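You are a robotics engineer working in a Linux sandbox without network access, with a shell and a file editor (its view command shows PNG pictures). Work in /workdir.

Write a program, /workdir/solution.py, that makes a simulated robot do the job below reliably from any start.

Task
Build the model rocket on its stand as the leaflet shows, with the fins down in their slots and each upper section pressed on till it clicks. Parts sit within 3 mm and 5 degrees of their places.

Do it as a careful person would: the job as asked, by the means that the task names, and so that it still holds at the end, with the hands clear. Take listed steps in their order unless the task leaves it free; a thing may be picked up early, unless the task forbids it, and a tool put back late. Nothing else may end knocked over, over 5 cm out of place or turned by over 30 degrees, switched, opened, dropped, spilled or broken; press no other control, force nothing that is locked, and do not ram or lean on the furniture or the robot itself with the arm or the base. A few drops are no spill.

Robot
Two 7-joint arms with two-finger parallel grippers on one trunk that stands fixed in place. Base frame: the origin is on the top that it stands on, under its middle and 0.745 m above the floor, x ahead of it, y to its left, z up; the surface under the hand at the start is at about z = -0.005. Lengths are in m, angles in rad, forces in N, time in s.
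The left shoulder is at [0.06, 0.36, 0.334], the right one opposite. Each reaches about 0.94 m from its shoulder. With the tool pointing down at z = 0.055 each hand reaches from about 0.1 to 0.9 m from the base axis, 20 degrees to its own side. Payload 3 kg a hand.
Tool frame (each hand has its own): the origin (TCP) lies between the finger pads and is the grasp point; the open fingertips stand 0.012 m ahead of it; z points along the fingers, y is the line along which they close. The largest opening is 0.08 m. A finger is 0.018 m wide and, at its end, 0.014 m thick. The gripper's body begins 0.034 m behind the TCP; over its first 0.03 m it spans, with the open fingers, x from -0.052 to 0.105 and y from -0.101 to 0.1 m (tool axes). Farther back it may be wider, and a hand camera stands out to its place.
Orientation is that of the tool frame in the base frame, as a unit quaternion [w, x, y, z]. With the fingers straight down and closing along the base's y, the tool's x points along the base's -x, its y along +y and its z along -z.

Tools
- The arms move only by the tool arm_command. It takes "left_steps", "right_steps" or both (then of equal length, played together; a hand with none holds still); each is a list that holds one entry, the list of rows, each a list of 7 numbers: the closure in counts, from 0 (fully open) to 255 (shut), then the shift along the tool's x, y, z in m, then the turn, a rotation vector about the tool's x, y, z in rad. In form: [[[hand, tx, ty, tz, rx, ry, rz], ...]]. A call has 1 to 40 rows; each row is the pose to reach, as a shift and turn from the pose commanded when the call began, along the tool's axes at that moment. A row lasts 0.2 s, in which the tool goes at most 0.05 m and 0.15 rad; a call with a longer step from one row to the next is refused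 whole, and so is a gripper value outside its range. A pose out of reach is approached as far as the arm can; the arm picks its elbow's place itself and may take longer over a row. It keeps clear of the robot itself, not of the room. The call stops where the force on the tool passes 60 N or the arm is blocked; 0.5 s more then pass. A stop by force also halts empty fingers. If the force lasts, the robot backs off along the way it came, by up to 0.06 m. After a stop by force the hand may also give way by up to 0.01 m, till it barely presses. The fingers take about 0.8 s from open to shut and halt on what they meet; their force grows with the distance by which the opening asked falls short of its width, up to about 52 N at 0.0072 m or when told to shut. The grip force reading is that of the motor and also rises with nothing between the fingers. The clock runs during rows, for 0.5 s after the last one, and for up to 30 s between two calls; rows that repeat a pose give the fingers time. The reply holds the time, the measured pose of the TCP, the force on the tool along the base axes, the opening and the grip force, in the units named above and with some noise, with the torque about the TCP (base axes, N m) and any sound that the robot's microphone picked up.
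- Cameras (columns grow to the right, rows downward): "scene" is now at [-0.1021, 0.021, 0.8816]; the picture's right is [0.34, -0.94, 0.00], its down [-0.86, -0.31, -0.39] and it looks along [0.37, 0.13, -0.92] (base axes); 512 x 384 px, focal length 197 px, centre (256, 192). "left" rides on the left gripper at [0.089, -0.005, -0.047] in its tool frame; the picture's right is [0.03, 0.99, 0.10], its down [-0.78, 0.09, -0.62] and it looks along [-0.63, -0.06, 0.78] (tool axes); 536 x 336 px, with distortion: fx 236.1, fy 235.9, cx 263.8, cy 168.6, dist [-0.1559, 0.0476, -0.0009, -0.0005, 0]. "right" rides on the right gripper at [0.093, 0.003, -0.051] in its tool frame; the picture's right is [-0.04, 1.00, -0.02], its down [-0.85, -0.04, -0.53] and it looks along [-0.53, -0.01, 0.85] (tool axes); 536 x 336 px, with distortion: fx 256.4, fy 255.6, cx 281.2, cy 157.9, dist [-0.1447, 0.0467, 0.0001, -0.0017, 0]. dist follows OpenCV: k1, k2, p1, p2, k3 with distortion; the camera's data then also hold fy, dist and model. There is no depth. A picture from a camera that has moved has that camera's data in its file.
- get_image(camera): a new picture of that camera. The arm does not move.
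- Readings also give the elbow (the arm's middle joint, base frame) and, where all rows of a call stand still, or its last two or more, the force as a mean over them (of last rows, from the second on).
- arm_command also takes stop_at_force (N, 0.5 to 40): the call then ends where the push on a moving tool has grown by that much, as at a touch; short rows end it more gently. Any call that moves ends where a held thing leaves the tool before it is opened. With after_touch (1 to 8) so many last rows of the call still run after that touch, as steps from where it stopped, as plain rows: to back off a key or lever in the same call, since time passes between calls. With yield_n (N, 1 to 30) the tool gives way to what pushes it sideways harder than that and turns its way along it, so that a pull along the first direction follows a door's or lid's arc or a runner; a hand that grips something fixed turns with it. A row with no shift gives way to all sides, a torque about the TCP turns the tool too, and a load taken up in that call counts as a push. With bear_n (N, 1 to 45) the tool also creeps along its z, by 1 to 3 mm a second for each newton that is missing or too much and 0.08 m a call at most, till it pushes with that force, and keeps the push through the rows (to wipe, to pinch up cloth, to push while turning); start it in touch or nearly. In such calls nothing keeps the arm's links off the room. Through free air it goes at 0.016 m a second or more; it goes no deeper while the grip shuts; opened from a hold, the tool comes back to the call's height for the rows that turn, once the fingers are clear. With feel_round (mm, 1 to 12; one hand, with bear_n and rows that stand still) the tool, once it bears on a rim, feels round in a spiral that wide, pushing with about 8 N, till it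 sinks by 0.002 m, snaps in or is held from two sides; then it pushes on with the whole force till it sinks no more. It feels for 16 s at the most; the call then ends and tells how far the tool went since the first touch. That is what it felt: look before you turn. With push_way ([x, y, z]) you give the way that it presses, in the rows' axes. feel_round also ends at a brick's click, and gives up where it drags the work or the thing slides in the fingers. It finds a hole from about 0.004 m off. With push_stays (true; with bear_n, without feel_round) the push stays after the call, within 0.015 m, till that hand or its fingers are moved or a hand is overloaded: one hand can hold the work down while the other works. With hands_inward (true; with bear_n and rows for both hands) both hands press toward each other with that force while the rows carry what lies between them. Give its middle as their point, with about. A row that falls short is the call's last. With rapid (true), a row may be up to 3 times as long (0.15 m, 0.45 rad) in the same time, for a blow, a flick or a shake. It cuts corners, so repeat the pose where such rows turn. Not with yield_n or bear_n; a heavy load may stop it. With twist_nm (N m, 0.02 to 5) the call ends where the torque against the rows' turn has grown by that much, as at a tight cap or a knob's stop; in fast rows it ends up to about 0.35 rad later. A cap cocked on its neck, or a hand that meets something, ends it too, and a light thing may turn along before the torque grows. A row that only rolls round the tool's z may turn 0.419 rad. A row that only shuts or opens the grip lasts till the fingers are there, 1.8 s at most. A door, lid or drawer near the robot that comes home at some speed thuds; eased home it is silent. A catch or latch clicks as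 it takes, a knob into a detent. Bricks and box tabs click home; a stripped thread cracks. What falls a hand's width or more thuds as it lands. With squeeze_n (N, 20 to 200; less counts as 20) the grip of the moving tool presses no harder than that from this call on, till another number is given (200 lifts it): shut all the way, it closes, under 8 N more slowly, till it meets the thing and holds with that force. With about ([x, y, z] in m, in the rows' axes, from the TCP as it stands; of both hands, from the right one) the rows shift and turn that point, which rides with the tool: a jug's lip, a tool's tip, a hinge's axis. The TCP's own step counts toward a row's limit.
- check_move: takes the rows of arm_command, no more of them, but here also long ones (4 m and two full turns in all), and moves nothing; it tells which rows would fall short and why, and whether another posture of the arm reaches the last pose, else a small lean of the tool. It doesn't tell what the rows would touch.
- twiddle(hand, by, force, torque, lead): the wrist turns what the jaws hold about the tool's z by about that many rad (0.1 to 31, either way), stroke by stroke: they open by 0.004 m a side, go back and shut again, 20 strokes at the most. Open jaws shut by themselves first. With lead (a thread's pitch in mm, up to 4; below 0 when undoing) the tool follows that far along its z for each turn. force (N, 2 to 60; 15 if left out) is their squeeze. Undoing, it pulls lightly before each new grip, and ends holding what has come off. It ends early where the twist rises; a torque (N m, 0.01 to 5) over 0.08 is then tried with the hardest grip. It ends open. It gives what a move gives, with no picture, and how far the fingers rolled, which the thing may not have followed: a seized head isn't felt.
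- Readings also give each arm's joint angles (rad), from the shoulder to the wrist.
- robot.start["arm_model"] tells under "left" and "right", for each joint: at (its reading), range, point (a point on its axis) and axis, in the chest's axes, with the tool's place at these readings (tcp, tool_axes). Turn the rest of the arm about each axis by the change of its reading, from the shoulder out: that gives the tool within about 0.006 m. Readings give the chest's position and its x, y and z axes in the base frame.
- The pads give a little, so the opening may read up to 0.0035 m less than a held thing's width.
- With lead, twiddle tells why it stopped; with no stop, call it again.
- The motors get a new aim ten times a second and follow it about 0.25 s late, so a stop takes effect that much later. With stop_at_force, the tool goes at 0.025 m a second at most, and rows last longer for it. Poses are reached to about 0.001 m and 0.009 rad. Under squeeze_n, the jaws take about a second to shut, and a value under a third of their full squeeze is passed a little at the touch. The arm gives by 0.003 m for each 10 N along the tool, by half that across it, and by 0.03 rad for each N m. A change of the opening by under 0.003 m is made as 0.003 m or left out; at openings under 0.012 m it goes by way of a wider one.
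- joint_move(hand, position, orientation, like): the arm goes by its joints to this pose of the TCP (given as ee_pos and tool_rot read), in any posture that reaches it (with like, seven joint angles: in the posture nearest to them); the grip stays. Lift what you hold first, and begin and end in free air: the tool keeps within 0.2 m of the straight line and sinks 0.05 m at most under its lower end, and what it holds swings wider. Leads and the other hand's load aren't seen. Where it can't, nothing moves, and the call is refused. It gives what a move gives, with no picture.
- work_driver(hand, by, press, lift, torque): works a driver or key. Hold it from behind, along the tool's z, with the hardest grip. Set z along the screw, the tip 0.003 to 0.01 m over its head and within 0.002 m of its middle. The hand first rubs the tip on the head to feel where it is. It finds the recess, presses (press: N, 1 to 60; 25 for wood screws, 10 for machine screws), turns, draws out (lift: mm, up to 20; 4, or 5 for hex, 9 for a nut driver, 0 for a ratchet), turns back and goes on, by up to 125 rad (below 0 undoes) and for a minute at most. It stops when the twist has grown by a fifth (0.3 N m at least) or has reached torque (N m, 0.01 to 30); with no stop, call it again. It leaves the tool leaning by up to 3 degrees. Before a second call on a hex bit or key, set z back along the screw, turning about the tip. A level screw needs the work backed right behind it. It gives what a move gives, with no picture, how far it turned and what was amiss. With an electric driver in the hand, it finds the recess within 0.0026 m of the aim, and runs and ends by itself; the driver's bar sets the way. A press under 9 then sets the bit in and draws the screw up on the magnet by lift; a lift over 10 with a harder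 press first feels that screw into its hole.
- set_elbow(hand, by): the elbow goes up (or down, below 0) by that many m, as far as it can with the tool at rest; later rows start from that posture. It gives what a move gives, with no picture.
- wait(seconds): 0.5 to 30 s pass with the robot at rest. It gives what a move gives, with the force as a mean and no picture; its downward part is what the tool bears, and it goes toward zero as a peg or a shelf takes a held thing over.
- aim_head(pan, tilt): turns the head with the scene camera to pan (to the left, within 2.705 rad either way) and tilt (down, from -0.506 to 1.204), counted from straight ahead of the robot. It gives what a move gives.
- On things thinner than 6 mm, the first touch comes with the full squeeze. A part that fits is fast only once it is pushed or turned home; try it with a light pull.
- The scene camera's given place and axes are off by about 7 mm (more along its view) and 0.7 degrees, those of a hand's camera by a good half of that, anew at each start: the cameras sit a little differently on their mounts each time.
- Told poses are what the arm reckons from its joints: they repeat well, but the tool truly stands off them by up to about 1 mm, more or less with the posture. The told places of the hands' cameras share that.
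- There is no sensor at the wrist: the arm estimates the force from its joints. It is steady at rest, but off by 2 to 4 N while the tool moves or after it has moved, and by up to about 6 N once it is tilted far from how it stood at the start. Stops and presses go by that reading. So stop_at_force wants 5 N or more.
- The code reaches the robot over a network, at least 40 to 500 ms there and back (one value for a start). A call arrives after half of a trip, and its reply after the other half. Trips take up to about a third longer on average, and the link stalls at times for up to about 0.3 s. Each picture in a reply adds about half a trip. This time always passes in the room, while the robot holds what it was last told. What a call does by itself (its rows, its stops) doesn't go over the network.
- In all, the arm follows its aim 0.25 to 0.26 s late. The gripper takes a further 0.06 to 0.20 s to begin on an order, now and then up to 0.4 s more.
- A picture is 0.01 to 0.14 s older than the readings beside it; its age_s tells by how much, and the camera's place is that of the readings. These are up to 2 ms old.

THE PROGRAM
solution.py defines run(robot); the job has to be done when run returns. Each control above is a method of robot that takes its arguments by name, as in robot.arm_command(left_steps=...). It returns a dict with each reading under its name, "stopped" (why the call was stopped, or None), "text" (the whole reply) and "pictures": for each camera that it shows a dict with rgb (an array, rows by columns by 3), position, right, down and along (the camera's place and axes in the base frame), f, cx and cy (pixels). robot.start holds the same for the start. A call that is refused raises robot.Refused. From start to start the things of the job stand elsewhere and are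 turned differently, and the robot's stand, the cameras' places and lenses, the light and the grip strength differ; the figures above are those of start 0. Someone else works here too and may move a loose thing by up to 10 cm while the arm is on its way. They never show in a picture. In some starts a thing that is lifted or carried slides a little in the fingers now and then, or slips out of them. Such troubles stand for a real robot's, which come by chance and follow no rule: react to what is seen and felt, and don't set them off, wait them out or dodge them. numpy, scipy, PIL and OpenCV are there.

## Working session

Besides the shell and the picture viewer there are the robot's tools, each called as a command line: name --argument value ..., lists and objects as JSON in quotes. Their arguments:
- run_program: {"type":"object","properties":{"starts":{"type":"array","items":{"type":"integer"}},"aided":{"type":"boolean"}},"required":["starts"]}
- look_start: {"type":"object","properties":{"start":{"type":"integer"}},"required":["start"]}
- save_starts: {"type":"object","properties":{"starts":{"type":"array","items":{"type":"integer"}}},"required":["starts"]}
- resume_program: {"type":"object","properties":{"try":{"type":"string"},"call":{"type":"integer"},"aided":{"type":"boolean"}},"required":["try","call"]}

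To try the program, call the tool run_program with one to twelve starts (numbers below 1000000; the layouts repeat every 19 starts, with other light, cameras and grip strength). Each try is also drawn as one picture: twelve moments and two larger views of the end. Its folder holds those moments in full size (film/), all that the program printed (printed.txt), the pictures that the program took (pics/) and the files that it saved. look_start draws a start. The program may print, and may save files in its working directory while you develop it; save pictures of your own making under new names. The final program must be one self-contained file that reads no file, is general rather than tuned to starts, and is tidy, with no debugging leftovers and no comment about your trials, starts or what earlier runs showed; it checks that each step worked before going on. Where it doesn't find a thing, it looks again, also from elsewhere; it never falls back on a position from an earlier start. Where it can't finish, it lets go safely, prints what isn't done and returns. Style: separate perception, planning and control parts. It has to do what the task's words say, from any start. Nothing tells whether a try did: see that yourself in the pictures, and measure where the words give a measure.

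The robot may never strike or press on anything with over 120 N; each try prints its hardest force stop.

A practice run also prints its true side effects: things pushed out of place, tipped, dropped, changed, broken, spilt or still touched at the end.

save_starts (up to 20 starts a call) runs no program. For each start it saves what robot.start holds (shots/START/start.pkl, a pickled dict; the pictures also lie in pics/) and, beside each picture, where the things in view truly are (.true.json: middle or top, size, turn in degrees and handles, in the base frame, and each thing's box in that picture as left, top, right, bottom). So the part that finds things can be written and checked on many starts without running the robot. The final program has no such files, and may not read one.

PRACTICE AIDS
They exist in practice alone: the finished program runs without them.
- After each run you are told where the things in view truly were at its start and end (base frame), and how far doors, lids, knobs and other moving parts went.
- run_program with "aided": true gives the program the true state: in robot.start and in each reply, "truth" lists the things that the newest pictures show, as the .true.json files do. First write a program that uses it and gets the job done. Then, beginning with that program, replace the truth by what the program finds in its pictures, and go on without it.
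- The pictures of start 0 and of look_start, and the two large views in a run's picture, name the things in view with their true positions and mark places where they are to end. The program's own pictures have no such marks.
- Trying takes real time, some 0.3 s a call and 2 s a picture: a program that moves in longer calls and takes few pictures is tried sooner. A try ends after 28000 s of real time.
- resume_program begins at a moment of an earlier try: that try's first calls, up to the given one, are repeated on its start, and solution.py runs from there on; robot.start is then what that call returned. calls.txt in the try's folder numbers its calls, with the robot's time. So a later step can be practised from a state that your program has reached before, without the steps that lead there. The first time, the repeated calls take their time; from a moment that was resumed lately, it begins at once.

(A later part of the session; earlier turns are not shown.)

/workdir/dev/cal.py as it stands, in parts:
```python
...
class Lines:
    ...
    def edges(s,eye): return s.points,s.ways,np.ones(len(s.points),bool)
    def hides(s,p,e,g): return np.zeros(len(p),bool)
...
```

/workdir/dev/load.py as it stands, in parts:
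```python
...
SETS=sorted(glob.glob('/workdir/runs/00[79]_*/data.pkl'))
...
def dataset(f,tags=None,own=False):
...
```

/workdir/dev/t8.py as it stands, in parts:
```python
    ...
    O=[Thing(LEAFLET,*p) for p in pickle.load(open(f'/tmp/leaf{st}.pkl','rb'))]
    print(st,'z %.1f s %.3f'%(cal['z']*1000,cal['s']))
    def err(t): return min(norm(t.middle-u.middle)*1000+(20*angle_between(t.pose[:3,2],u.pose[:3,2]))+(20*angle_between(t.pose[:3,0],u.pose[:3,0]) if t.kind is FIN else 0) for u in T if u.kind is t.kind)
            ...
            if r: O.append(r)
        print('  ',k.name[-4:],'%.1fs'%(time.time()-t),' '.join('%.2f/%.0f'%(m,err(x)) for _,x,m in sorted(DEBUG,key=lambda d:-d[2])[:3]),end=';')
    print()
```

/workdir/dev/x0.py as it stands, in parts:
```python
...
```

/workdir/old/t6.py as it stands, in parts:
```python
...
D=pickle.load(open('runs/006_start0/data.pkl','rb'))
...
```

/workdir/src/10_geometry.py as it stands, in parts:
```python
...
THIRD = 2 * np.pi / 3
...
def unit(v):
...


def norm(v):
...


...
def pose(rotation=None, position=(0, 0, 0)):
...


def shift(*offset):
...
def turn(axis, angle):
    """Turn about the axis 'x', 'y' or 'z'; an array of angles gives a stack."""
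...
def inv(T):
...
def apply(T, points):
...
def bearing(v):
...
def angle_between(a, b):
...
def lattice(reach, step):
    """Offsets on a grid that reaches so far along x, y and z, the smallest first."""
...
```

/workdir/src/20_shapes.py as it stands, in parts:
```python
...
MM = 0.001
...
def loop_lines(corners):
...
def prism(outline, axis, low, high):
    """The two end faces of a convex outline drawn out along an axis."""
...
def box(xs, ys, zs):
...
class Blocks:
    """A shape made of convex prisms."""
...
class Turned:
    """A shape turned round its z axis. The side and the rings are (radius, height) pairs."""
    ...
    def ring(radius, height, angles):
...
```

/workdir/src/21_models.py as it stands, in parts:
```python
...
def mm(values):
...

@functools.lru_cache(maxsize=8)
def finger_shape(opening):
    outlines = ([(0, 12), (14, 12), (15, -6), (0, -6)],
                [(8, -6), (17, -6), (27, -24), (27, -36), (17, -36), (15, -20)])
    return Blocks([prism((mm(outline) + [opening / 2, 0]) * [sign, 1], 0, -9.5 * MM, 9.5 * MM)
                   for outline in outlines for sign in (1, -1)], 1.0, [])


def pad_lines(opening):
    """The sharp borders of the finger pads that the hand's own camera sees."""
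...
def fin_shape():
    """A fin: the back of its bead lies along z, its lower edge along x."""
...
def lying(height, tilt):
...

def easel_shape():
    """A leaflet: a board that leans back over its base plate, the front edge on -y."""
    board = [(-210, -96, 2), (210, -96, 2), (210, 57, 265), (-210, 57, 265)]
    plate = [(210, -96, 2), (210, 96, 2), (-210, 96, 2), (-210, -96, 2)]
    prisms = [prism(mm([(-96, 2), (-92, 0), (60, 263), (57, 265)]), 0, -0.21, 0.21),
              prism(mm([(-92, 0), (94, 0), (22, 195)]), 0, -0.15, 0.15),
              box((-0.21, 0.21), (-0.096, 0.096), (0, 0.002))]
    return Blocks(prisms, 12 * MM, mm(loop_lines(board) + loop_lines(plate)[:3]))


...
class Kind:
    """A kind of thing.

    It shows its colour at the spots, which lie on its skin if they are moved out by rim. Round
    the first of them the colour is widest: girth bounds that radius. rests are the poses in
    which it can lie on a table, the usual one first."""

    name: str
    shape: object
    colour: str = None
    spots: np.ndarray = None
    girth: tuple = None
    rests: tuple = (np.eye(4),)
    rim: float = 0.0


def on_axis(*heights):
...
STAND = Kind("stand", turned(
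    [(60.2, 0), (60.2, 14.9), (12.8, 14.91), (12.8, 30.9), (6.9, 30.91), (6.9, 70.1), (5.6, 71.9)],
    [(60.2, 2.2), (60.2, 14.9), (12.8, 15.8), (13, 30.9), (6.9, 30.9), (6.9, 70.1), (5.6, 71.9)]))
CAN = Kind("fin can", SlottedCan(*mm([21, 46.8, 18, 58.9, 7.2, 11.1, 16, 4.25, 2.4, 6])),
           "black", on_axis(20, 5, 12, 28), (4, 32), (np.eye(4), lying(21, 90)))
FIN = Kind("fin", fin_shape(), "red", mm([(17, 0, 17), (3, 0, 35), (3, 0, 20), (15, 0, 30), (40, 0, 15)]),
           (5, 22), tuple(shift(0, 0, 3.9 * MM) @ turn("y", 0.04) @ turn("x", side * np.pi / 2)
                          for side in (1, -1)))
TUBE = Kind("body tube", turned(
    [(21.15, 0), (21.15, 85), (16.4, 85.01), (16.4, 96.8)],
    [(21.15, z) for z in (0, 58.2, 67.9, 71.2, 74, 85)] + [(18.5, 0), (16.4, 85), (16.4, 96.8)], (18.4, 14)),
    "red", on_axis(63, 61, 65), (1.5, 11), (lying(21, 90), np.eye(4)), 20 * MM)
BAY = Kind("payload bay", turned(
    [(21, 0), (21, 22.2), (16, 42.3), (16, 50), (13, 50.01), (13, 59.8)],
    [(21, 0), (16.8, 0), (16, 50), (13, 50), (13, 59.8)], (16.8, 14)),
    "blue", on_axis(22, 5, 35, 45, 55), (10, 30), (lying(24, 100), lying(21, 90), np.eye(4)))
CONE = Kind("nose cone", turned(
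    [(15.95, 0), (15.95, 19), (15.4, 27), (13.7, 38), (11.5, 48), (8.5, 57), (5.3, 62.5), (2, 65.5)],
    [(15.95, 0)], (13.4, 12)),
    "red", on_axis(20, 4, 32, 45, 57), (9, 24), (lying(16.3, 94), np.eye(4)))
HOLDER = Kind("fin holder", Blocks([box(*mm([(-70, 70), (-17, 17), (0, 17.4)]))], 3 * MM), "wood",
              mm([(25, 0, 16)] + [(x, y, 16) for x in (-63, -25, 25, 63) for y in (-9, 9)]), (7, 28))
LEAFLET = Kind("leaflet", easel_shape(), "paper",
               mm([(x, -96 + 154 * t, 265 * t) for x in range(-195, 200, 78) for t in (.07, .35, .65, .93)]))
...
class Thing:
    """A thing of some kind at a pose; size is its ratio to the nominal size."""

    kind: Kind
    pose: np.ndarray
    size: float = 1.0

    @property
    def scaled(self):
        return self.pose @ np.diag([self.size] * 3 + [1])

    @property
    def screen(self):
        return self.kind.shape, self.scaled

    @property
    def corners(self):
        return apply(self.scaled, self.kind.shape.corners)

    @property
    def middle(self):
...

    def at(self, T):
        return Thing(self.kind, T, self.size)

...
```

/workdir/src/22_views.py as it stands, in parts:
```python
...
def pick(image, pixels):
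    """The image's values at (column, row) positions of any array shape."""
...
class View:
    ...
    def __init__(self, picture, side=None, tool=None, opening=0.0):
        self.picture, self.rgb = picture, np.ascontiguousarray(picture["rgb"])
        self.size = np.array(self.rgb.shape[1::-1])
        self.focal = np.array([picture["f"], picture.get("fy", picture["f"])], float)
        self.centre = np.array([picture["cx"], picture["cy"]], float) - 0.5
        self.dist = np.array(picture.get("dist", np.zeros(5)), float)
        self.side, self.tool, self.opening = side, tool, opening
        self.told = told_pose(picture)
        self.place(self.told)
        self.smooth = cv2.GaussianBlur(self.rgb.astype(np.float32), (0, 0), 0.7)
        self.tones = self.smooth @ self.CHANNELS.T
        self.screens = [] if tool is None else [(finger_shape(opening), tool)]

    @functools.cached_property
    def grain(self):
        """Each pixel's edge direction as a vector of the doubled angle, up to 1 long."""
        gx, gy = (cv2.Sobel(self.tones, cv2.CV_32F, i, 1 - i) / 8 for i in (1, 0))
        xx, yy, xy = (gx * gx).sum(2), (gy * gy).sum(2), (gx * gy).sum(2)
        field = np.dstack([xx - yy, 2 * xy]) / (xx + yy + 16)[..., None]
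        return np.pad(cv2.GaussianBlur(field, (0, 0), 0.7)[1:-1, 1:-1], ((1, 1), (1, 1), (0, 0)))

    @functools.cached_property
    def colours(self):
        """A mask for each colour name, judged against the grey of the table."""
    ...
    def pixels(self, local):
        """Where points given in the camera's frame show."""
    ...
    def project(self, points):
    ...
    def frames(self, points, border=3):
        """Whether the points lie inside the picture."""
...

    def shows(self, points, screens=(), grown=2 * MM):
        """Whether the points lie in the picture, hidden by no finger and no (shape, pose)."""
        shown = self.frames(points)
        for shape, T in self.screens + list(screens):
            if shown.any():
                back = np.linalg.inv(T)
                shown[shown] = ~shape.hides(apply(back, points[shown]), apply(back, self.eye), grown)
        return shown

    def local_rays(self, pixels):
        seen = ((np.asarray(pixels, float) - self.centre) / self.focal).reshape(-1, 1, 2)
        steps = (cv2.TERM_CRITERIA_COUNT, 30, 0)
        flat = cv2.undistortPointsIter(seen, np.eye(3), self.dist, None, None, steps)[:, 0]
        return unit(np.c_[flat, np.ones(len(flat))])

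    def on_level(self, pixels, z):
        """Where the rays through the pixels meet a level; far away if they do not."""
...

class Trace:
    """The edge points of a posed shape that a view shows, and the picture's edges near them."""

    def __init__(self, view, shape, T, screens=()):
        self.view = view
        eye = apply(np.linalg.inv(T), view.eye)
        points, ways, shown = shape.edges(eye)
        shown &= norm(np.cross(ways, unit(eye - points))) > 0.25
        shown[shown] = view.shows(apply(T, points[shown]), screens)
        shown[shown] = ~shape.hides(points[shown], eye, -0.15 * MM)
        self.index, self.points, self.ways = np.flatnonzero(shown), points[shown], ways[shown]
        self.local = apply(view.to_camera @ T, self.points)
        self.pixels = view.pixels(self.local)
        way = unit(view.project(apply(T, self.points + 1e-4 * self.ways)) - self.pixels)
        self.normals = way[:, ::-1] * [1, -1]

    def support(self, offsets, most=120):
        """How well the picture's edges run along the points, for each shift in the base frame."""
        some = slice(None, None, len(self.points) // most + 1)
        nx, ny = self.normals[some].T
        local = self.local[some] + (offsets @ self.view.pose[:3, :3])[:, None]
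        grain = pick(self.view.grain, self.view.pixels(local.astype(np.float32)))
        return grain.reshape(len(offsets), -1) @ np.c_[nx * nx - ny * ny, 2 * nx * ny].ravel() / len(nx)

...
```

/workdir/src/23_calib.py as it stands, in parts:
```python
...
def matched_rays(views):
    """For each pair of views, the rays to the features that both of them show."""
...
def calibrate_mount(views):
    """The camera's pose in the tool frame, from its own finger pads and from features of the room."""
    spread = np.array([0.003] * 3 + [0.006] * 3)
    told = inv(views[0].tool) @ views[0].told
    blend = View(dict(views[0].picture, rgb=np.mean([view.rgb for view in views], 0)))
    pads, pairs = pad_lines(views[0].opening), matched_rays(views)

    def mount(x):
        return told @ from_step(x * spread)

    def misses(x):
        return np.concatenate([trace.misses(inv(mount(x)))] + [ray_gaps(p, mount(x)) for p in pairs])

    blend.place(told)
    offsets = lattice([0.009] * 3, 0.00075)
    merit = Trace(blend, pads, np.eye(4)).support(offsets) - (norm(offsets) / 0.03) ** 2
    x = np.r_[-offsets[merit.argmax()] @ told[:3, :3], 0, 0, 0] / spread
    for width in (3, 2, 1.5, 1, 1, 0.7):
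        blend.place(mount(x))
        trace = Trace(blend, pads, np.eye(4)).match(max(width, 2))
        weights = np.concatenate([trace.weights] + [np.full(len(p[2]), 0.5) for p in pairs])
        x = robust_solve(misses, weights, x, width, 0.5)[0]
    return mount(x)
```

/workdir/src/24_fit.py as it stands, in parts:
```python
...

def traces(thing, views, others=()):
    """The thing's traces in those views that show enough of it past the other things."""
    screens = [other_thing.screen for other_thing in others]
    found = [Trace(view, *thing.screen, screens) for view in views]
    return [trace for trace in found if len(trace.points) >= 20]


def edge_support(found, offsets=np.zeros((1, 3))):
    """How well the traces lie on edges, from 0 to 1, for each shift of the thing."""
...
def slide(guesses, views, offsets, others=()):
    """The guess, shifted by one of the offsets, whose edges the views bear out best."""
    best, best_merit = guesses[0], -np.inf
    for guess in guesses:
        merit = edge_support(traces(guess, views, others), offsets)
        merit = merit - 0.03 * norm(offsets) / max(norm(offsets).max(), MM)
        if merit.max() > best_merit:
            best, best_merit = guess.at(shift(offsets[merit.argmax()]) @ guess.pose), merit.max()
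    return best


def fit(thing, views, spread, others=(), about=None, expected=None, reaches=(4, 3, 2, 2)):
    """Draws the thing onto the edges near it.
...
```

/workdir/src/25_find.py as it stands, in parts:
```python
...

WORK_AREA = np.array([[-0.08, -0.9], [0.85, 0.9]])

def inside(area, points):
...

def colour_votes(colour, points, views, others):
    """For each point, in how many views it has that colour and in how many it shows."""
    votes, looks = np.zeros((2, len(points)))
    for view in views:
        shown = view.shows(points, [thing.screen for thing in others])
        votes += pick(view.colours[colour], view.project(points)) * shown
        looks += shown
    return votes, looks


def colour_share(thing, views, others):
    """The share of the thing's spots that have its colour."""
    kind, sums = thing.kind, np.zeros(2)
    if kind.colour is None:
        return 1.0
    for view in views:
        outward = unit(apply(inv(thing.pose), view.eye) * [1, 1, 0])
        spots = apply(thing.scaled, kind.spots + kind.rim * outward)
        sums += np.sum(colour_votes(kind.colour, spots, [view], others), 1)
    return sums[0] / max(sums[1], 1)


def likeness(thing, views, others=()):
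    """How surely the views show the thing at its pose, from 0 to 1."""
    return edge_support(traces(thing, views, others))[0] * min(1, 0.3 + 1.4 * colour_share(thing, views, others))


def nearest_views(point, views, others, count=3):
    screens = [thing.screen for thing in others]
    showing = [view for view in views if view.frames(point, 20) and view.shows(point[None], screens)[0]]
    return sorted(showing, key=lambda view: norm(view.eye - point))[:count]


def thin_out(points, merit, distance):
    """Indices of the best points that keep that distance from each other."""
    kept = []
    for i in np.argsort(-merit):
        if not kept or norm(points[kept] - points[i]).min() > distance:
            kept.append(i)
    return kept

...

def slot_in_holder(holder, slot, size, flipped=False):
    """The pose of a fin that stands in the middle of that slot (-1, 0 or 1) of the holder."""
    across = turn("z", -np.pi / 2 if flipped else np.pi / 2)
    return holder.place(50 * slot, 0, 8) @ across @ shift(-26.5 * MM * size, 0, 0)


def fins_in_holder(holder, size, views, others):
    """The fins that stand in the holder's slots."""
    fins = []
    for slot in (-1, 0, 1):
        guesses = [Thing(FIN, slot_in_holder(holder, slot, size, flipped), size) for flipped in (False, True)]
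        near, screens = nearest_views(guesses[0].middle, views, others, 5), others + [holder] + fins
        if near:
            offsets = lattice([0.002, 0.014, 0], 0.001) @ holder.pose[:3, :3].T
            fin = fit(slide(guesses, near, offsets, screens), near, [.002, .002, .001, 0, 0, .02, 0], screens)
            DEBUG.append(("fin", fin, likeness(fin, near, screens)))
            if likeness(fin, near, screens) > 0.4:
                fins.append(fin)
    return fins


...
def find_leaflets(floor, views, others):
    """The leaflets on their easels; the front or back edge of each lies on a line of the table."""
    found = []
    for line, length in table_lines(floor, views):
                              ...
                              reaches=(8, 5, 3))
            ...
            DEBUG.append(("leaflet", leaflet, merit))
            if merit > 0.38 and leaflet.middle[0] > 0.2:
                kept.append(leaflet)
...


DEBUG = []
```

View /workdir/v/a.png

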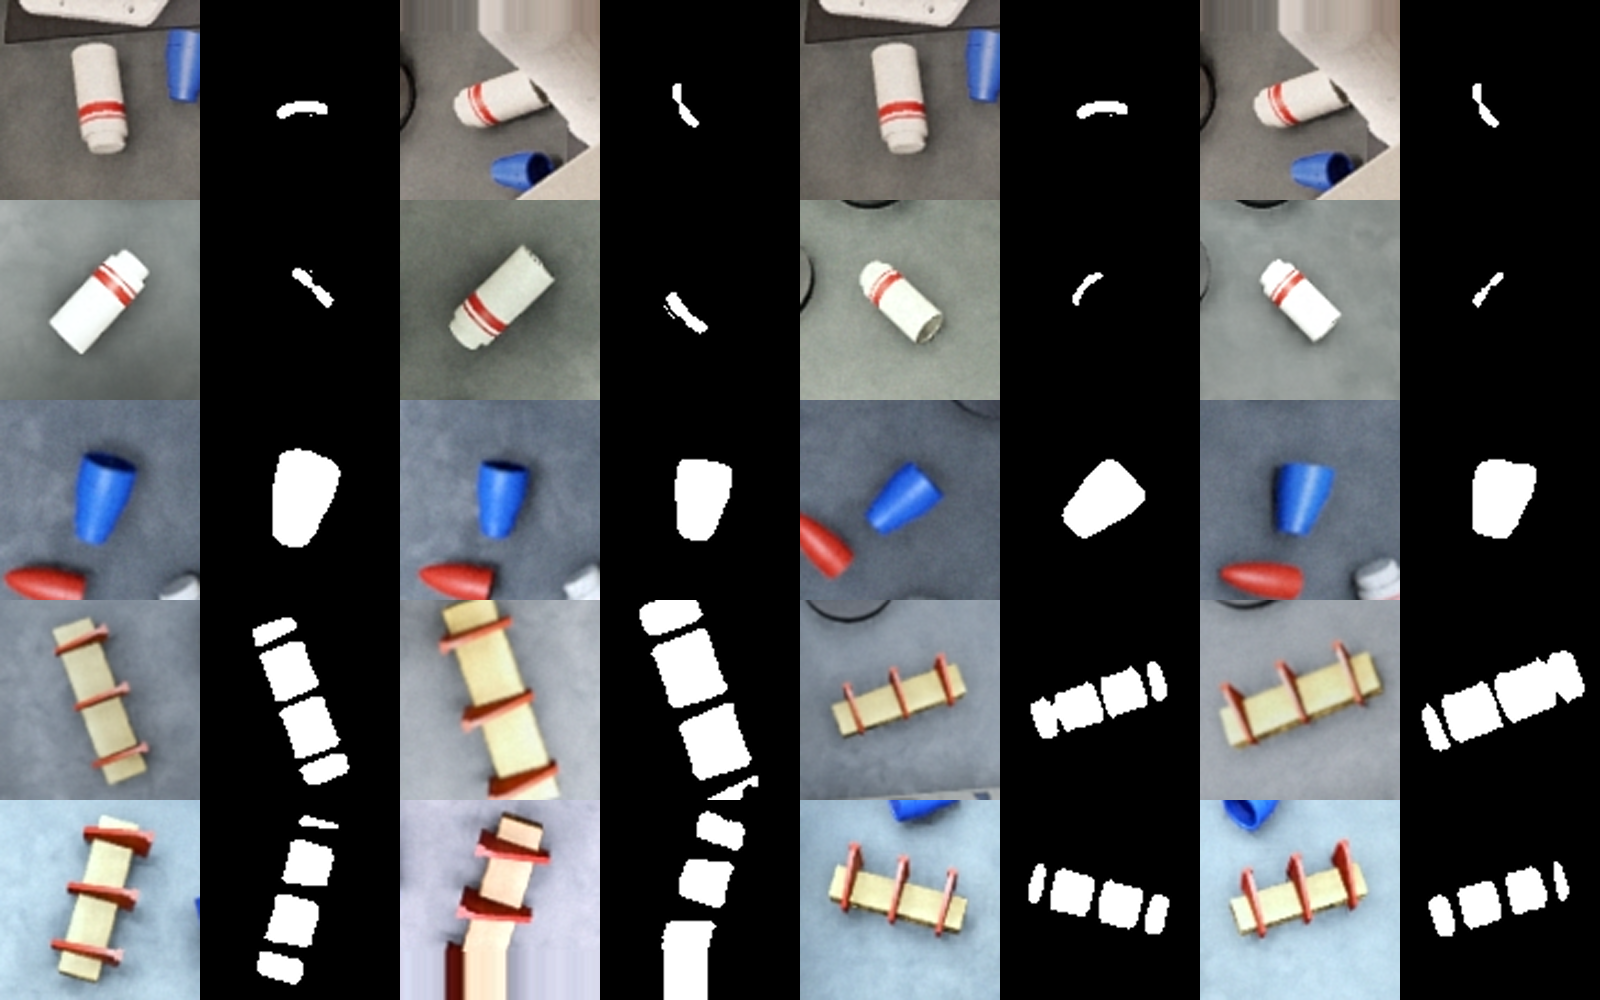

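```bash
cd /workdir && python3 - <<'EOF'
s=open('src/21_models.py').read()
s=s.replace('''    It shows its colour at the spots, which lie on its skin if they are moved out by rim. Round
    the first of them the colour is widest: girth bounds that radius. rests are the poses in
    which it can lie on a table, the usual one first."""''','''    clarity is the share of its edges that show from afar. It has its colour at the spots; those
    of a turned shape turn to face the camera. girth bounds the radius of the coloured patch round
    the first spot. rests are the poses in which it can lie on a table, the usual one first."""''')
s=s.replace("    shape: object\n","    shape: object\n    clarity: float = 1.0\n").replace("    rim: float = 0.0\n","")
s=s.replace("(6.9, 70.1), (5.6, 71.9)]))\nCAN","(6.9, 70.1), (5.6, 71.9)]), 0.6)\nCAN")
s=s.replace('"black", on_axis(20, 5, 12, 28), (4, 32), (np.eye(4), lying(21, 90)))','0.52, "black", mm([(0, 0, 20), (20, 0, 10), (20, 0, 30), (0, 0, 58)]), (4, 32),\n           (np.eye(4), lying(21, 90)))')
s=s.replace('fin_shape(), "red", mm(','fin_shape(), 0.6, "red",\n           mm(')
s=s.replace('"red", on_axis(63, 61, 65), (1.5, 11), (lying(21, 90), np.eye(4)), 20 * MM)','0.58, "red", mm([(21, 0, 63), (18, 10, 63), (18, -10, 63)]), (1.5, 11), (lying(21, 90), np.eye(4)))')
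s=s.replace('"blue", on_axis','0.55, "blue", on_axis').replace('    "red", on_axis(20','    0.82, "red", on_axis(20')
s=s.replace('''Blocks([box(*mm([(-70, 70), (-17, 17), (0, 17.4)]))], 3 * MM), "wood",''','''holder_shape(), 0.6, "wood",''').replace('easel_shape(), "paper"','easel_shape(), 0.6, "paper"')
s=s.replace('''def easel_shape():''','''def holder_shape():
    """The fin holder: a bar along x, cut by three slots."""
    blocks = [box(*mm([ends, (-17, 17), (0, 17.4)]))
              for ends in ((-70, -52.4), (-47.6, -2.4), (2.4, 47.6), (52.4, 70))]
    return Blocks([box(*mm([(-70, 70), (-17, 17), (0, 17.4)]))], 3 * MM,
                  [line for _, top in blocks for line in loop_lines(top)])


def easel_shape():''')
s=s.replace('''    def at(self, T):''','''    @property
    def reach(self):
        """The radius of a ball round the middle that holds the thing."""
        return norm(np.ptp(self.kind.shape.corners, axis=0)) * self.size / 2

    def at(self, T):''')
s=s.replace("    @property\n    def scaled","    @functools.cached_property\n    def scaled").replace("    @property\n    def middle","    @functools.cached_property\n    def middle").replace("    @property\n    def reach","    @functools.cached_property\n    def reach")
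s=s.replace('''    @property
    def screen(self):
        return self.kind.shape, self.scaled

''','')
s=s.replace('''    def at(self, T):''','''    def local(self, points):
        """The points in the frame of the thing's nominal shape."""
        return apply(inv(self.pose), points) / self.size

    def at(self, T):''')
s=s.replace('''@functools.lru_cache(maxsize=8)
def finger_shape(opening):''','''def finger_shape(opening):''')
s+='''@functools.lru_cache(maxsize=None)
def fingers(opening_mm):
    return Kind("fingers", finger_shape(opening_mm * MM))


def trunk(shoulders):
    """The robot's mast and the feet of its arms, as things that hide the table."""
    foot = Kind("robot", Blocks([box((-.16, .1), (-.097, .097), (-.01, 0)),
                                 box((-.13, .06), (-.06, .06), (0, .14)),
                                 box((-.05, .05), (-.05, .05), (0, .39))], 1.0, []))
    mast = Kind("robot", Blocks([box((-.045, .045), (-.045, .045), (-.01, .05)),
                                 prism([(-.03, .1), (.02, .1), (-.14, .85), (-.19, .85)], 1, -.02, .02)], 1.0, []))
    return [Thing(mast, np.eye(4))] + [Thing(foot, shift(x, y, 0)) for x, y, _ in shoulders]


'''
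open('src/21_models.py','w').write(s)

s=open('src/22_views.py').read()
s=s.replace("self.screens = [] if tool is None else [(finger_shape(opening), tool)]","self.screens = [] if tool is None else [Thing(fingers(round(opening / MM)), tool)]")
a=s.index('    def shows('); b=s.index('    def local_rays')
s=s[:a]+'''    def shows(self, points, others=()):
        """Whether the points lie in the picture, hidden by no finger and by none of the things."""
        shown = self.frames(points)
        rays = unit(points - self.eye)
        for thing in self.screens + list(others):
            way = thing.middle - self.eye
            near = shown & (way @ way - (rays @ way) ** 2 < (thing.reach + 0.003) ** 2)
            if near.any():
                shown[near] = ~thing.kind.shape.hides(thing.local(points[near]), thing.local(self.eye), 2 * MM)
        return shown

'''+s[b:]
a=s.index('class Trace:'); b=s.index('        self.normals = way')
s=s[:a]+'''class Trace:
    """The edge points of a thing that a view shows, and the picture's edges near them."""

    def __init__(self, view, thing, others=(), most=1000):
        self.view, shape, T = view, thing.kind.shape, thing.scaled
        eye = thing.local(view.eye)
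        points, ways, shown = shape.edges(eye)
        shown &= np.arange(len(points)) % (len(points) // most + 1) == 0
        shown &= abs(np.sum(ways * unit(eye - points), 1)) < 0.97
        shown[shown] = view.shows(apply(T, points[shown]), others)
        shown[shown] = ~shape.hides(points[shown], eye, -0.15 * MM)
        self.points = points[shown]
        self.local = apply(view.to_camera @ T, self.points)
        self.pixels = view.pixels(self.local)
        way = unit(view.project(apply(T, self.points + 1e-4 * ways[shown])) - self.pixels)
'''+s[b:]
s=s.replace('''    def support(self, offsets, most=120):''','''    def support(self, offsets):''').replace('''        some = slice(None, None, len(self.points) // most + 1)
        nx, ny = self.normals[some].T
        local = self.local[some] +''','''        nx, ny = self.normals.T
        local = self.local +''')
open('src/22_views.py','w').write(s)

s=open('src/23_calib.py').read()
s=s.replace("    pads, pairs = pad_lines(views[0].opening), matched_rays(views)","    pads = Thing(Kind(\"pads\", pad_lines(views[0].opening)), np.eye(4))\n    pairs = matched_rays(views)").replace("pads, np.eye(4))","pads)")
open('src/23_calib.py','w').write(s)

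s=open('src/24_fit.py').read()
s=s.replace('''def traces(thing, views, others=()):''','''def traces(thing, views, others=(), most=1000):''').replace('''    screens = [other_thing.screen for other_thing in others]
    found = [Trace(view, *thing.screen, screens) for view in views]
    return [trace for trace in found if len(trace.points) >= 20]''','''    found = [Trace(view, thing, others, most) for view in views]
    return [trace for trace in found if len(trace.points) >= 15]''').replace("edge_support(traces(guess, views, others), offsets)","edge_support(traces(guess, views, others, 200), offsets)")
open('src/24_fit.py','w').write(s)

s=open('src/25_find.py').read()
a=s.index('def colour_votes'); b=s.index('def slot_in_holder')
s=s[:a]+'''def colour_votes(colour, points, views, others):
    """For each point, in how many views it has that colour and in how many it shows."""
    votes, looks = np.zeros((2, len(points)))
    for view in views:
        shown = view.shows(points, others)
        votes += pick(view.colours[colour], view.project(points)) * shown
        looks += shown
    return votes, looks


def colour_share(thing, views, others):
    """The share of the thing's spots that have its colour."""
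    kind, sums = thing.kind, np.zeros(2)
    if kind.colour is None:
        return 1.0
    for view in views:
        facing = turn("z", bearing(thing.local(view.eye)) * isinstance(kind.shape, Turned))
        sums += np.sum(colour_votes(kind.colour, apply(thing.scaled @ facing, kind.spots), [view], others), 1)
    return sums[0] / max(sums[1], 1)


def clarity(thing, views, others=()):
    """How clearly the thing's edges show at its pose: about 1 or more where it truly is."""
    return edge_support(traces(thing, views, others))[0] / thing.kind.clarity


def likeness(thing, views, others=()):
    return clarity(thing, views, others) * min(1, 0.3 + 1.2 * colour_share(thing, views, others))


def nearest_views(point, views, others, count=3):
    showing = (view for view in sorted(views, key=lambda view: norm(view.eye - point))
               if view.frames(point, 12) and view.shows(point[None], others)[0])
    return list(itertools.islice(showing, count))


def thin_out(points, merit, distance):
    """The best points that keep that distance from each other, best first."""
    kept = []
    for i in np.argsort(-merit):
        if not kept or norm(points[kept] - points[i]).min() > distance:
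            kept.append(i)
    return points[kept]


def colour_patches(kind, level, views, others, area):
    """Points on a level where the views agree on a lone patch of the kind's colour and girth."""
    points, halo = [np.zeros((0, 3))], Turned.ring(0.05, 0, np.arange(16) * np.pi / 8)[0]
    for view in views:
        mask = view.colours[kind.colour]
        radius = cv2.distanceTransform(mask.astype(np.uint8), cv2.DIST_L2, 5)
        rows, columns = np.nonzero((radius > 0) & (radius == cv2.dilate(radius, np.ones((9, 9)))))
        if len(rows):
            peaks = view.on_level(np.c_[columns, rows], level)
            girth = radius[rows, columns] * norm(peaks - view.eye) / view.focal[0] / MM
            peaks = peaks[(girth > kind.girth[0]) & (girth < kind.girth[1]) & inside(area, peaks)]
            lone = pick(np.maximum(mask, view.colours["any"]), view.project(peaks[:, None] + halo)).mean(1) < 0.5
            points.append(peaks[lone & view.shows(peaks, others)])
    points = np.vstack(points)
    votes, looks = colour_votes(kind.colour, points, views, others)
    agreed = votes > 0.4 * looks
    return thin_out(points[agreed], (votes / (looks + 1))[agreed], 0.022)


def ring_centres(kind, size, floor, views, others, area):
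    """Points of the table where the edges of an upright round thing seem to show."""
    tile = 0.09
    offsets, points, merits = lattice([tile / 2, tile / 2, 0], 0.005), [], []
    for centre in lattice([*np.ptp(area, axis=0) / 2, 0], tile) + [*area.mean(0), floor]:
        near = nearest_views(centre, views, others, 2)
        merit = edge_support(traces(Thing(kind, shift(centre), size), near, others, 100), offsets)
        points.append(centre + offsets[merit.argmax()])
        merits.append(merit.max() * len(near) / (len(near) + 1))
    return thin_out(np.array(points), np.array(merits), 0.03)


def at_rest(kind, rest, size):
    return Thing(kind, pose(rest[:3, :3], rest[:3, 3] * size), size)


def examine(model, anchor, place, views, others, doubt):
    """The best pose of a resting thing whose anchor point lies near the place, with its likeness."""
    is_round = isinstance(model.kind.shape, Turned) and model.pose[2, 2] > 0.9
    span = 2 * np.pi if not is_round else THIRD if model.kind is CAN else 0.1
    guesses = [model.at(shift(place) @ T @ shift(-anchor) @ model.pose)
               for T in turn("z", np.arange(0, span, 0.21))]
    near = nearest_views(place, views, others, 5)
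    if not near:
        return 0.0, model
    thing = slide(guesses, near[:2], lattice([0.012, 0.012, 0], 0.003), others)
    guesses = [Thing(thing.kind, thing.pose, thing.size + change) for change in {-doubt[1], 0, doubt[1]}]
    thing = slide(guesses, near[:3], lattice([0.012, 0.012, 0], 0.0015), others)
    thing = fit(thing, near, [0.004, 0.004, doubt[0], 0, 0, 0.15, doubt[1]], others)
    return likeness(thing, near, others), thing


def find(kind, size, floor, views, others, area=WORK_AREA, doubt=(0.001, 0.0)):
    """The thing of that kind that rests on the table within the area, or None.

    doubt tells how far the table's height and the thing's size may be off."""
    best, best_merit = None, 0.72
    for rest in kind.rests:
        model = at_rest(kind, rest, size)
        if kind.colour is None:
            anchor, places = np.zeros(3), ring_centres(kind, size, floor, views, others, area)
        else:
            spot = kind.spots[0] * ([rest[2, 0], 0, 1] if isinstance(kind.shape, Turned) else 1)
            anchor = apply(model.scaled, spot)
            places = colour_patches(kind, floor + anchor[2], views, others, area)
        for place in places[:8]:
            merit, thing = examine(model, anchor, place, views, others, doubt)
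            DEBUG.append((kind.name, thing, merit))
            if merit > best_merit:
                best, best_merit = thing, merit
        if best_merit > 0.85:
            break
    return best


'''+s[b:]
s=s.replace("likeness(fin, near, screens) > 0.4:","likeness(fin, near, screens) > 0.65:").replace("if merit > 0.38 and","if merit > 0.63 and")
open('src/25_find.py','w').write(s)
s=open('dev/t8.py').read()
s=s.replace("'rb'))]\n","'rb'))]+trunk([(.06,.36,0),(.06,-.36,0)])\n").replace("print(st,'z %.1f s %.3f'%(cal['z']*1000,cal['s']))","print(st,end='')")
s=s.replace("for _,x,m in sorted(DEBUG,key=lambda d:-d[2])[:3])","for _,x,m in (lambda D:D[:1]+[d for d in D[1:] if err(d[1])>4][:1])(sorted(DEBUG,key=lambda d:-d[2]*(-1 if k is FIN else 1))))").replace("print('  ',k","print(' ',k")
open('dev/t8.py','w').write(s)
EOF
export OMP_NUM_THREADS=1 OPENBLAS_NUM_THREADS=1; python3 dev/t8.py 0 > /tmp/a & python3 dev/t8.py 1 > /tmp/b; wait; cat /tmp/a /tmp/b
```

```text
0  lder 1.3s 1.18/1 0.49/49;  fin 0.2s 0.96/1;  tube 1.9s 0.96/1 0.70/9;  cone 0.4s 0.97/2 0.47/837;   bay 1.6s 1.06/1 0.24/480;   can 1.2s 0.85/0 0.43/185;  tand 1.6s 1.04/1 0.49/449;
6  lder 1.4s 1.18/1 0.57/50;  fin 0.2s 0.93/1;  tube 1.3s 1.00/1 0.29/816;  cone 1.2s 0.95/1 0.48/907;   bay 1.3s 1.06/1 0.78/651;   can 1.3s 1.12/0 0.28/545;  tand 1.4s 0.99/1 0.52/859;
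11  lder 1.3s 1.19/1 0.55/48;  fin 0.2s 0.93/0;  tube 1.3s 1.01/0 0.23/465;  cone 0.3s 0.93/1 0.40/977;   bay 3.6s 0.56/52 0.56/52;   can 1.2s 1.03/0 0.49/930;  tand 1.2s 0.94/0 0.43/690;
14  lder 1.3s 1.12/1 0.47/46;  fin 0.2s 0.96/1;  tube 1.6s 1.04/0 0.66/887;  cone 0.6s 0.94/1 0.64/1134;   bay 1.3s 1.23/2 0.83/784;   can 1.3s 1.01/0 0.13/285;  tand 1.1s 1.09/2 0.41/832;
17  lder 1.2s 1.11/1 0.52/328;  fin 0.3s 0.98/1;  tube 1.9s 1.02/1 0.24/259;  cone 0.6s 1.03/1 0.51/1115;   bay 1.5s 1.06/1 0.48/51;   can 1.2s 1.01/0 0.35/710;  tand 1.3s 1.04/0 0.36/484;
3  lder 1.4s 1.06/1 0.56/41;  fin 0.3s 0.96/2;  tube 1.6s 0.91/1 0.70/720;  cone 0.5s 1.05/1 0.67/1132;   bay 1.5s 1.03/1 0.29/237;   can 1.3s 0.94/1 0.31/244;  tand 1.0s 1.09/2 0.50/840;
8  lder 1.0s 1.04/1 0.47/47;  fin 0.2s 0.92/2;  tube 1.8s 1.02/1 0.57/249;  cone 0.7s 0.96/1 0.66/894;   bay 1.4s 0.92/2 0.55/52;   can 1.5s 0.99/1 0.50/137;  tand 1.4s 0.96/1 0.40/753;
1  lder 1.4s 1.21/2 0.56/46;  fin 0.2s 0.74/2;  tube 1.6s 0.93/1 0.26/345;  cone 0.7s 1.08/2 0.35/801;   bay 3.9s 0.48/53 0.27/553;   can 0.9s 0.91/2 0.19/187;  tand 1.1s 0.98/1 0.63/453;
10  lder 1.3s 1.24/2 0.58/53;  fin 0.2s 0.94/1;  tube 1.5s 1.05/1 0.31/438;  cone 0.7s 0.94/1 0.48/1016;   bay 1.4s 1.19/1 0.28/707;   can 1.1s 0.97/0 0.25/319;  tand 1.2s 1.04/0 0.47/680;
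13  lder 1.3s 1.10/1 0.47/50;  fin 0.2s 0.93/1;  tube 1.3s 1.09/1 0.32/355;  cone 0.5s 1.06/1 0.50/59;   bay 1.4s 1.13/1 0.32/509;   can 1.2s 0.97/1 0.24/414;  tand 1.4s 1.04/1 0.43/287;
16  lder 1.3s 1.11/0 0.48/627;  fin 0.2s 0.94/1;  tube 1.5s 0.92/1 0.65/202;  cone 0.9s 1.03/3 0.55/61;   bay 3.5s 0.64/50 0.60/51;   can 1.1s 0.89/0 0.20/630;  tand 1.4s 1.02/1 0.50/804;
2  lder 1.4s 1.16/2 0.53/51;  fin 0.2s 0.95/2;  tube 1.4s 1.01/1 0.57/395;  cone 0.3s 1.01/3 0.39/771;   bay 1.4s 0.86/2 0.46/58;   can 1.3s 0.88/2 0.46/562;  tand 1.2s 1.06/1 0.53/1120;
5  lder 1.4s 1.16/1 0.47/49;  fin 0.3s 0.93/0;  tube 2.9s 0.60/836 0.45/270;  cone 1.1s 1.00/1 0.52/487;   bay 1.1s 1.13/1 0.59/672;   can 1.0s 0.91/0 0.40/276;  tand 1.4s 1.01/1 0.45/451;
```

```bash
cd /workdir && python3 - <<'EOF'
s=open('src/25_find.py').read()
a=s.index('def examine'); b=s.index('def find(')
s=s[:a]+'''def examine(model, anchor, place, views, others, doubt):
    """Likely poses of a resting thing whose anchor point lies near the place, with their likeness."""
    is_round = isinstance(model.kind.shape, Turned) and model.pose[2, 2] > 0.9
    span = 2 * np.pi if not is_round else THIRD if model.kind is CAN else 0.1
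    guesses = [model.at(shift(place) @ T @ shift(-anchor) @ model.pose)
               for T in turn("z", np.arange(0, span, 0.21))]
    near = nearest_views(place, views, others, 5)
    for first in range(0, len(guesses), 10):
        thing = slide(guesses[first:first + 10], near[:2], lattice([0.012, 0.012, 0], 0.003), others)
        if clarity(thing, near[:2], others) > 0.3:
            sized = [Thing(thing.kind, thing.pose, thing.size + change) for change in {-doubt[1], 0, doubt[1]}]
            thing = slide(sized, near[:3], lattice([0.012, 0.012, 0], 0.0015), others)
            thing = fit(thing, near, [0.004, 0.004, doubt[0], 0, 0, 0.15, doubt[1]], others)
            yield likeness(thing, near, others), thing


'''+s[b:]
s=s.replace('''            merit, thing = examine(model, anchor, place, views, others, doubt)
            DEBUG.append((kind.name, thing, merit))
            if merit > best_merit:
                best, best_merit = thing, merit
''','''            for merit, thing in examine(model, anchor, place, views, others, doubt):
                DEBUG.append((kind.name, thing, merit))
                if merit > best_merit:
                    best, best_merit = thing, merit
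''')
s=s.replace("WORK_AREA = np.array([[-0.08, -0.9], [0.85, 0.9]])","WORK_AREA = np.array([[-0.08, -0.9], [0.75, 0.9]])")
s=s.replace('''DEBUG = []''','''def find_clutter(floor, views, others):
    """Low boxes round all else that lies on the table and is coloured or black."""
    step, boxes = 0.006, []
    x, y = (np.arange(low, high, step) for low, high in WORK_AREA.T)
    grid = np.stack(np.meshgrid(x, y, [floor + 0.008]), -1).reshape(-1, 3)
    marks = sum(pick(np.maximum(view.colours["any"], view.colours["black"]), view.project(grid))
                * view.frames(grid) for view in views)
    taken = marks > 0.7 * np.maximum(sum(view.frames(grid) for view in views), 2)
    taken[taken] = colour_votes("any", grid[taken], views, others)[1] > 1
    for thing in others:
        taken &= norm((grid - thing.middle)[:, :2]) > min(thing.reach, 0.14) + 0.005
    mask = taken.reshape(len(y), len(x)).astype(np.uint8)
    for outline in cv2.findContours(mask, cv2.RETR_LIST, cv2.CHAIN_APPROX_SIMPLE)[0]:
        middle, sides, angle = cv2.minAreaRect(outline)
        if 1 < max(sides) < 0.16 / step:
            a, b = (np.array(sides) + 1) * step / 2
            kind = Kind("clutter", Blocks([box((-a, a), (-b, b), (0, 0.03))], 1.0, []))
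            boxes.append(Thing(kind, shift(*(WORK_AREA[0] + np.array(middle) * step), floor)
                               @ turn("z", np.radians(angle))))
    return boxes


DEBUG = []
''')
open('src/25_find.py','w').write(s)
EOF
cat > src/26_scene.py <<'EOF'
# ======================================================================================
# PERCEPTION: what is known of the table
# ======================================================================================

FINS = ("first fin", "second fin", "third fin")


class Scene:
    """The table's height, the kit's size, and each thing where it was last seen."""

    def __init__(self, shoulders):
        self.floor, self.size = -0.005, 1.0
        self.robot, self.leaflets, self.clutter = trunk(shoulders), [], []
        self.things = {}
        self.built = [STAND.name]

    def others(self, *names):
        return self.robot + self.leaflets + [t for name, t in self.things.items() if name not in names]

    def survey(self, views):
        """Adds what the views show of the things that are not known yet."""
        self.leaflets = self.leaflets or find_leaflets(self.floor, views, self.robot)
        for kind in (HOLDER, STAND, TUBE, CONE, BAY, CAN):
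            if kind.name not in self.things:
                doubt = (0.001, 0.0) if STAND.name in self.things and kind is not HOLDER else (0.004, 0.04)
                thing = find(kind, self.size, self.floor, views, self.others(), doubt=doubt)
                if thing:
                    self.things[kind.name] = thing
                if thing and kind is STAND:
                    self.floor, self.size = thing.pose[2, 3], thing.size
            if kind is STAND and HOLDER.name in self.things:
                self.count_fins(views)
        self.clutter = find_clutter(self.floor, views, self.others())

    def count_fins(self, views):
        loose = [name for name in FINS if name not in self.built]
        others = self.others(HOLDER.name, *loose)
        for name in loose:
            self.things.pop(name, None)
        self.things.update(zip(loose, fins_in_holder(self.things[HOLDER.name], self.size, views, others)))


EOF
cat > dev/t8.py <<'EOF'
exec(open('/workdir/dev/load.py').read())
for f in SETS[int(sys.argv[1])::2]:
    st,V,T,cal=dataset(f,('raised','survey'))
    def err(t): return min(norm(t.middle-u.middle)*1000+(20*angle_between(t.pose[:3,2],u.pose[:3,2]))+(20*angle_between(t.pose[:3,0],u.pose[:3,0]) if t.kind is FIN else 0) for u in T if u.kind is t.kind)
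    t=time.time(); S=Scene([(.06,.36,0),(.06,-.36,0)]); S.survey(V)
    print(st,'%.0fs dz %.1f ds %.3f'%(time.time()-t,(S.floor-cal['z'])*1000,S.size-cal['s']),len(S.things),{n[-4:]:round(float(err(t)),1) for n,t in S.things.items()},len(S.clutter),[c.middle[:2].round(2).tolist() for c in S.clutter if min(norm(c.middle-t.middle) for t in T)<.12])
EOF
export OMP_NUM_THREADS=1 OPENBLAS_NUM_THREADS=1; python3 dev/t8.py 0 > /tmp/a & python3 dev/t8.py 1 > /tmp/b; wait; cat /tmp/a /tmp/b
```

```text
0 13s dz 0.1 ds 0.013 9 {'lder': 0.8, 'tand': 0.6, ' fin': 0.5, 'tube': 0.3, 'cone': 0.8, ' bay': 0.5, ' can': 0.4} 11 []
6 13s dz 2.0 ds -0.029 9 {'lder': 0.7, 'tand': 1.0, ' fin': 0.7, 'tube': 1.3, 'cone': 1.8, ' bay': 2.0, ' can': 0.7} 18 []
11 18s dz 0.5 ds -0.004 9 {'lder': 0.6, 'tand': 0.3, ' fin': 0.4, 'tube': 0.3, 'cone': 0.5, ' bay': 0.6, ' can': 0.2} 5 []
14 15s dz 1.6 ds 0.009 9 {'lder': 0.9, 'tand': 2.0, ' fin': 1.5, 'tube': 0.4, 'cone': 1.2, ' bay': 1.7, ' can': 0.6} 10 []
17 12s dz -0.0 ds -0.007 9 {'lder': 0.6, 'tand': 0.3, ' fin': 0.9, 'tube': 0.5, 'cone': 1.1, ' bay': 0.8, ' can': 0.3} 10 []
3 14s dz 1.2 ds 0.006 9 {'lder': 1.1, 'tand': 1.5, ' fin': 1.0, 'tube': 0.7, 'cone': 0.9, ' bay': 1.3, ' can': 0.4} 8 []
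8 13s dz 1.4 ds 0.001 9 {'lder': 1.7, 'tand': 1.5, ' fin': 1.1, 'tube': 1.1, 'cone': 1.5, ' bay': 1.7, ' can': 0.6} 14 []
1 14s dz -0.2 ds -0.003 8 {'lder': 1.7, 'tand': 0.5, ' fin': 1.9, 'tube': 0.6, 'cone': 1.0, ' can': 1.0} 11 [[0.42, 0.54]]
10 12s dz -0.2 ds 0.002 9 {'lder': 1.6, 'tand': 0.4, ' fin': 1.2, 'tube': 0.8, 'cone': 1.1, ' bay': 1.3, ' can': 0.7} 16 []
13 15s dz -2.3 ds -0.020 8 {'lder': 1.3, ' fin': 1.5, 'tube': 1.3, 'cone': 0.8, ' bay': 1.2, ' can': 0.6} 9 []
16 14s dz 0.7 ds 0.010 9 {'lder': 0.3, 'tand': 1.2, ' fin': 1.2, 'tube': 1.1, 'cone': 2.0, ' bay': 0.4, ' can': 0.8} 7 []
2 13s dz -0.7 ds 0.002 9 {'lder': 2.0, 'tand': 0.9, ' fin': 1.8, 'tube': 1.2, 'cone': 2.1, ' bay': 1.4, ' can': 1.1} 6 []
5 16s dz 0.9 ds -0.005 9 {'lder': 0.8, 'tand': 0.9, ' fin': 0.7, 'tube': 0.8, 'cone': 0.5, ' bay': 1.0, ' can': 0.3} 9 []
```

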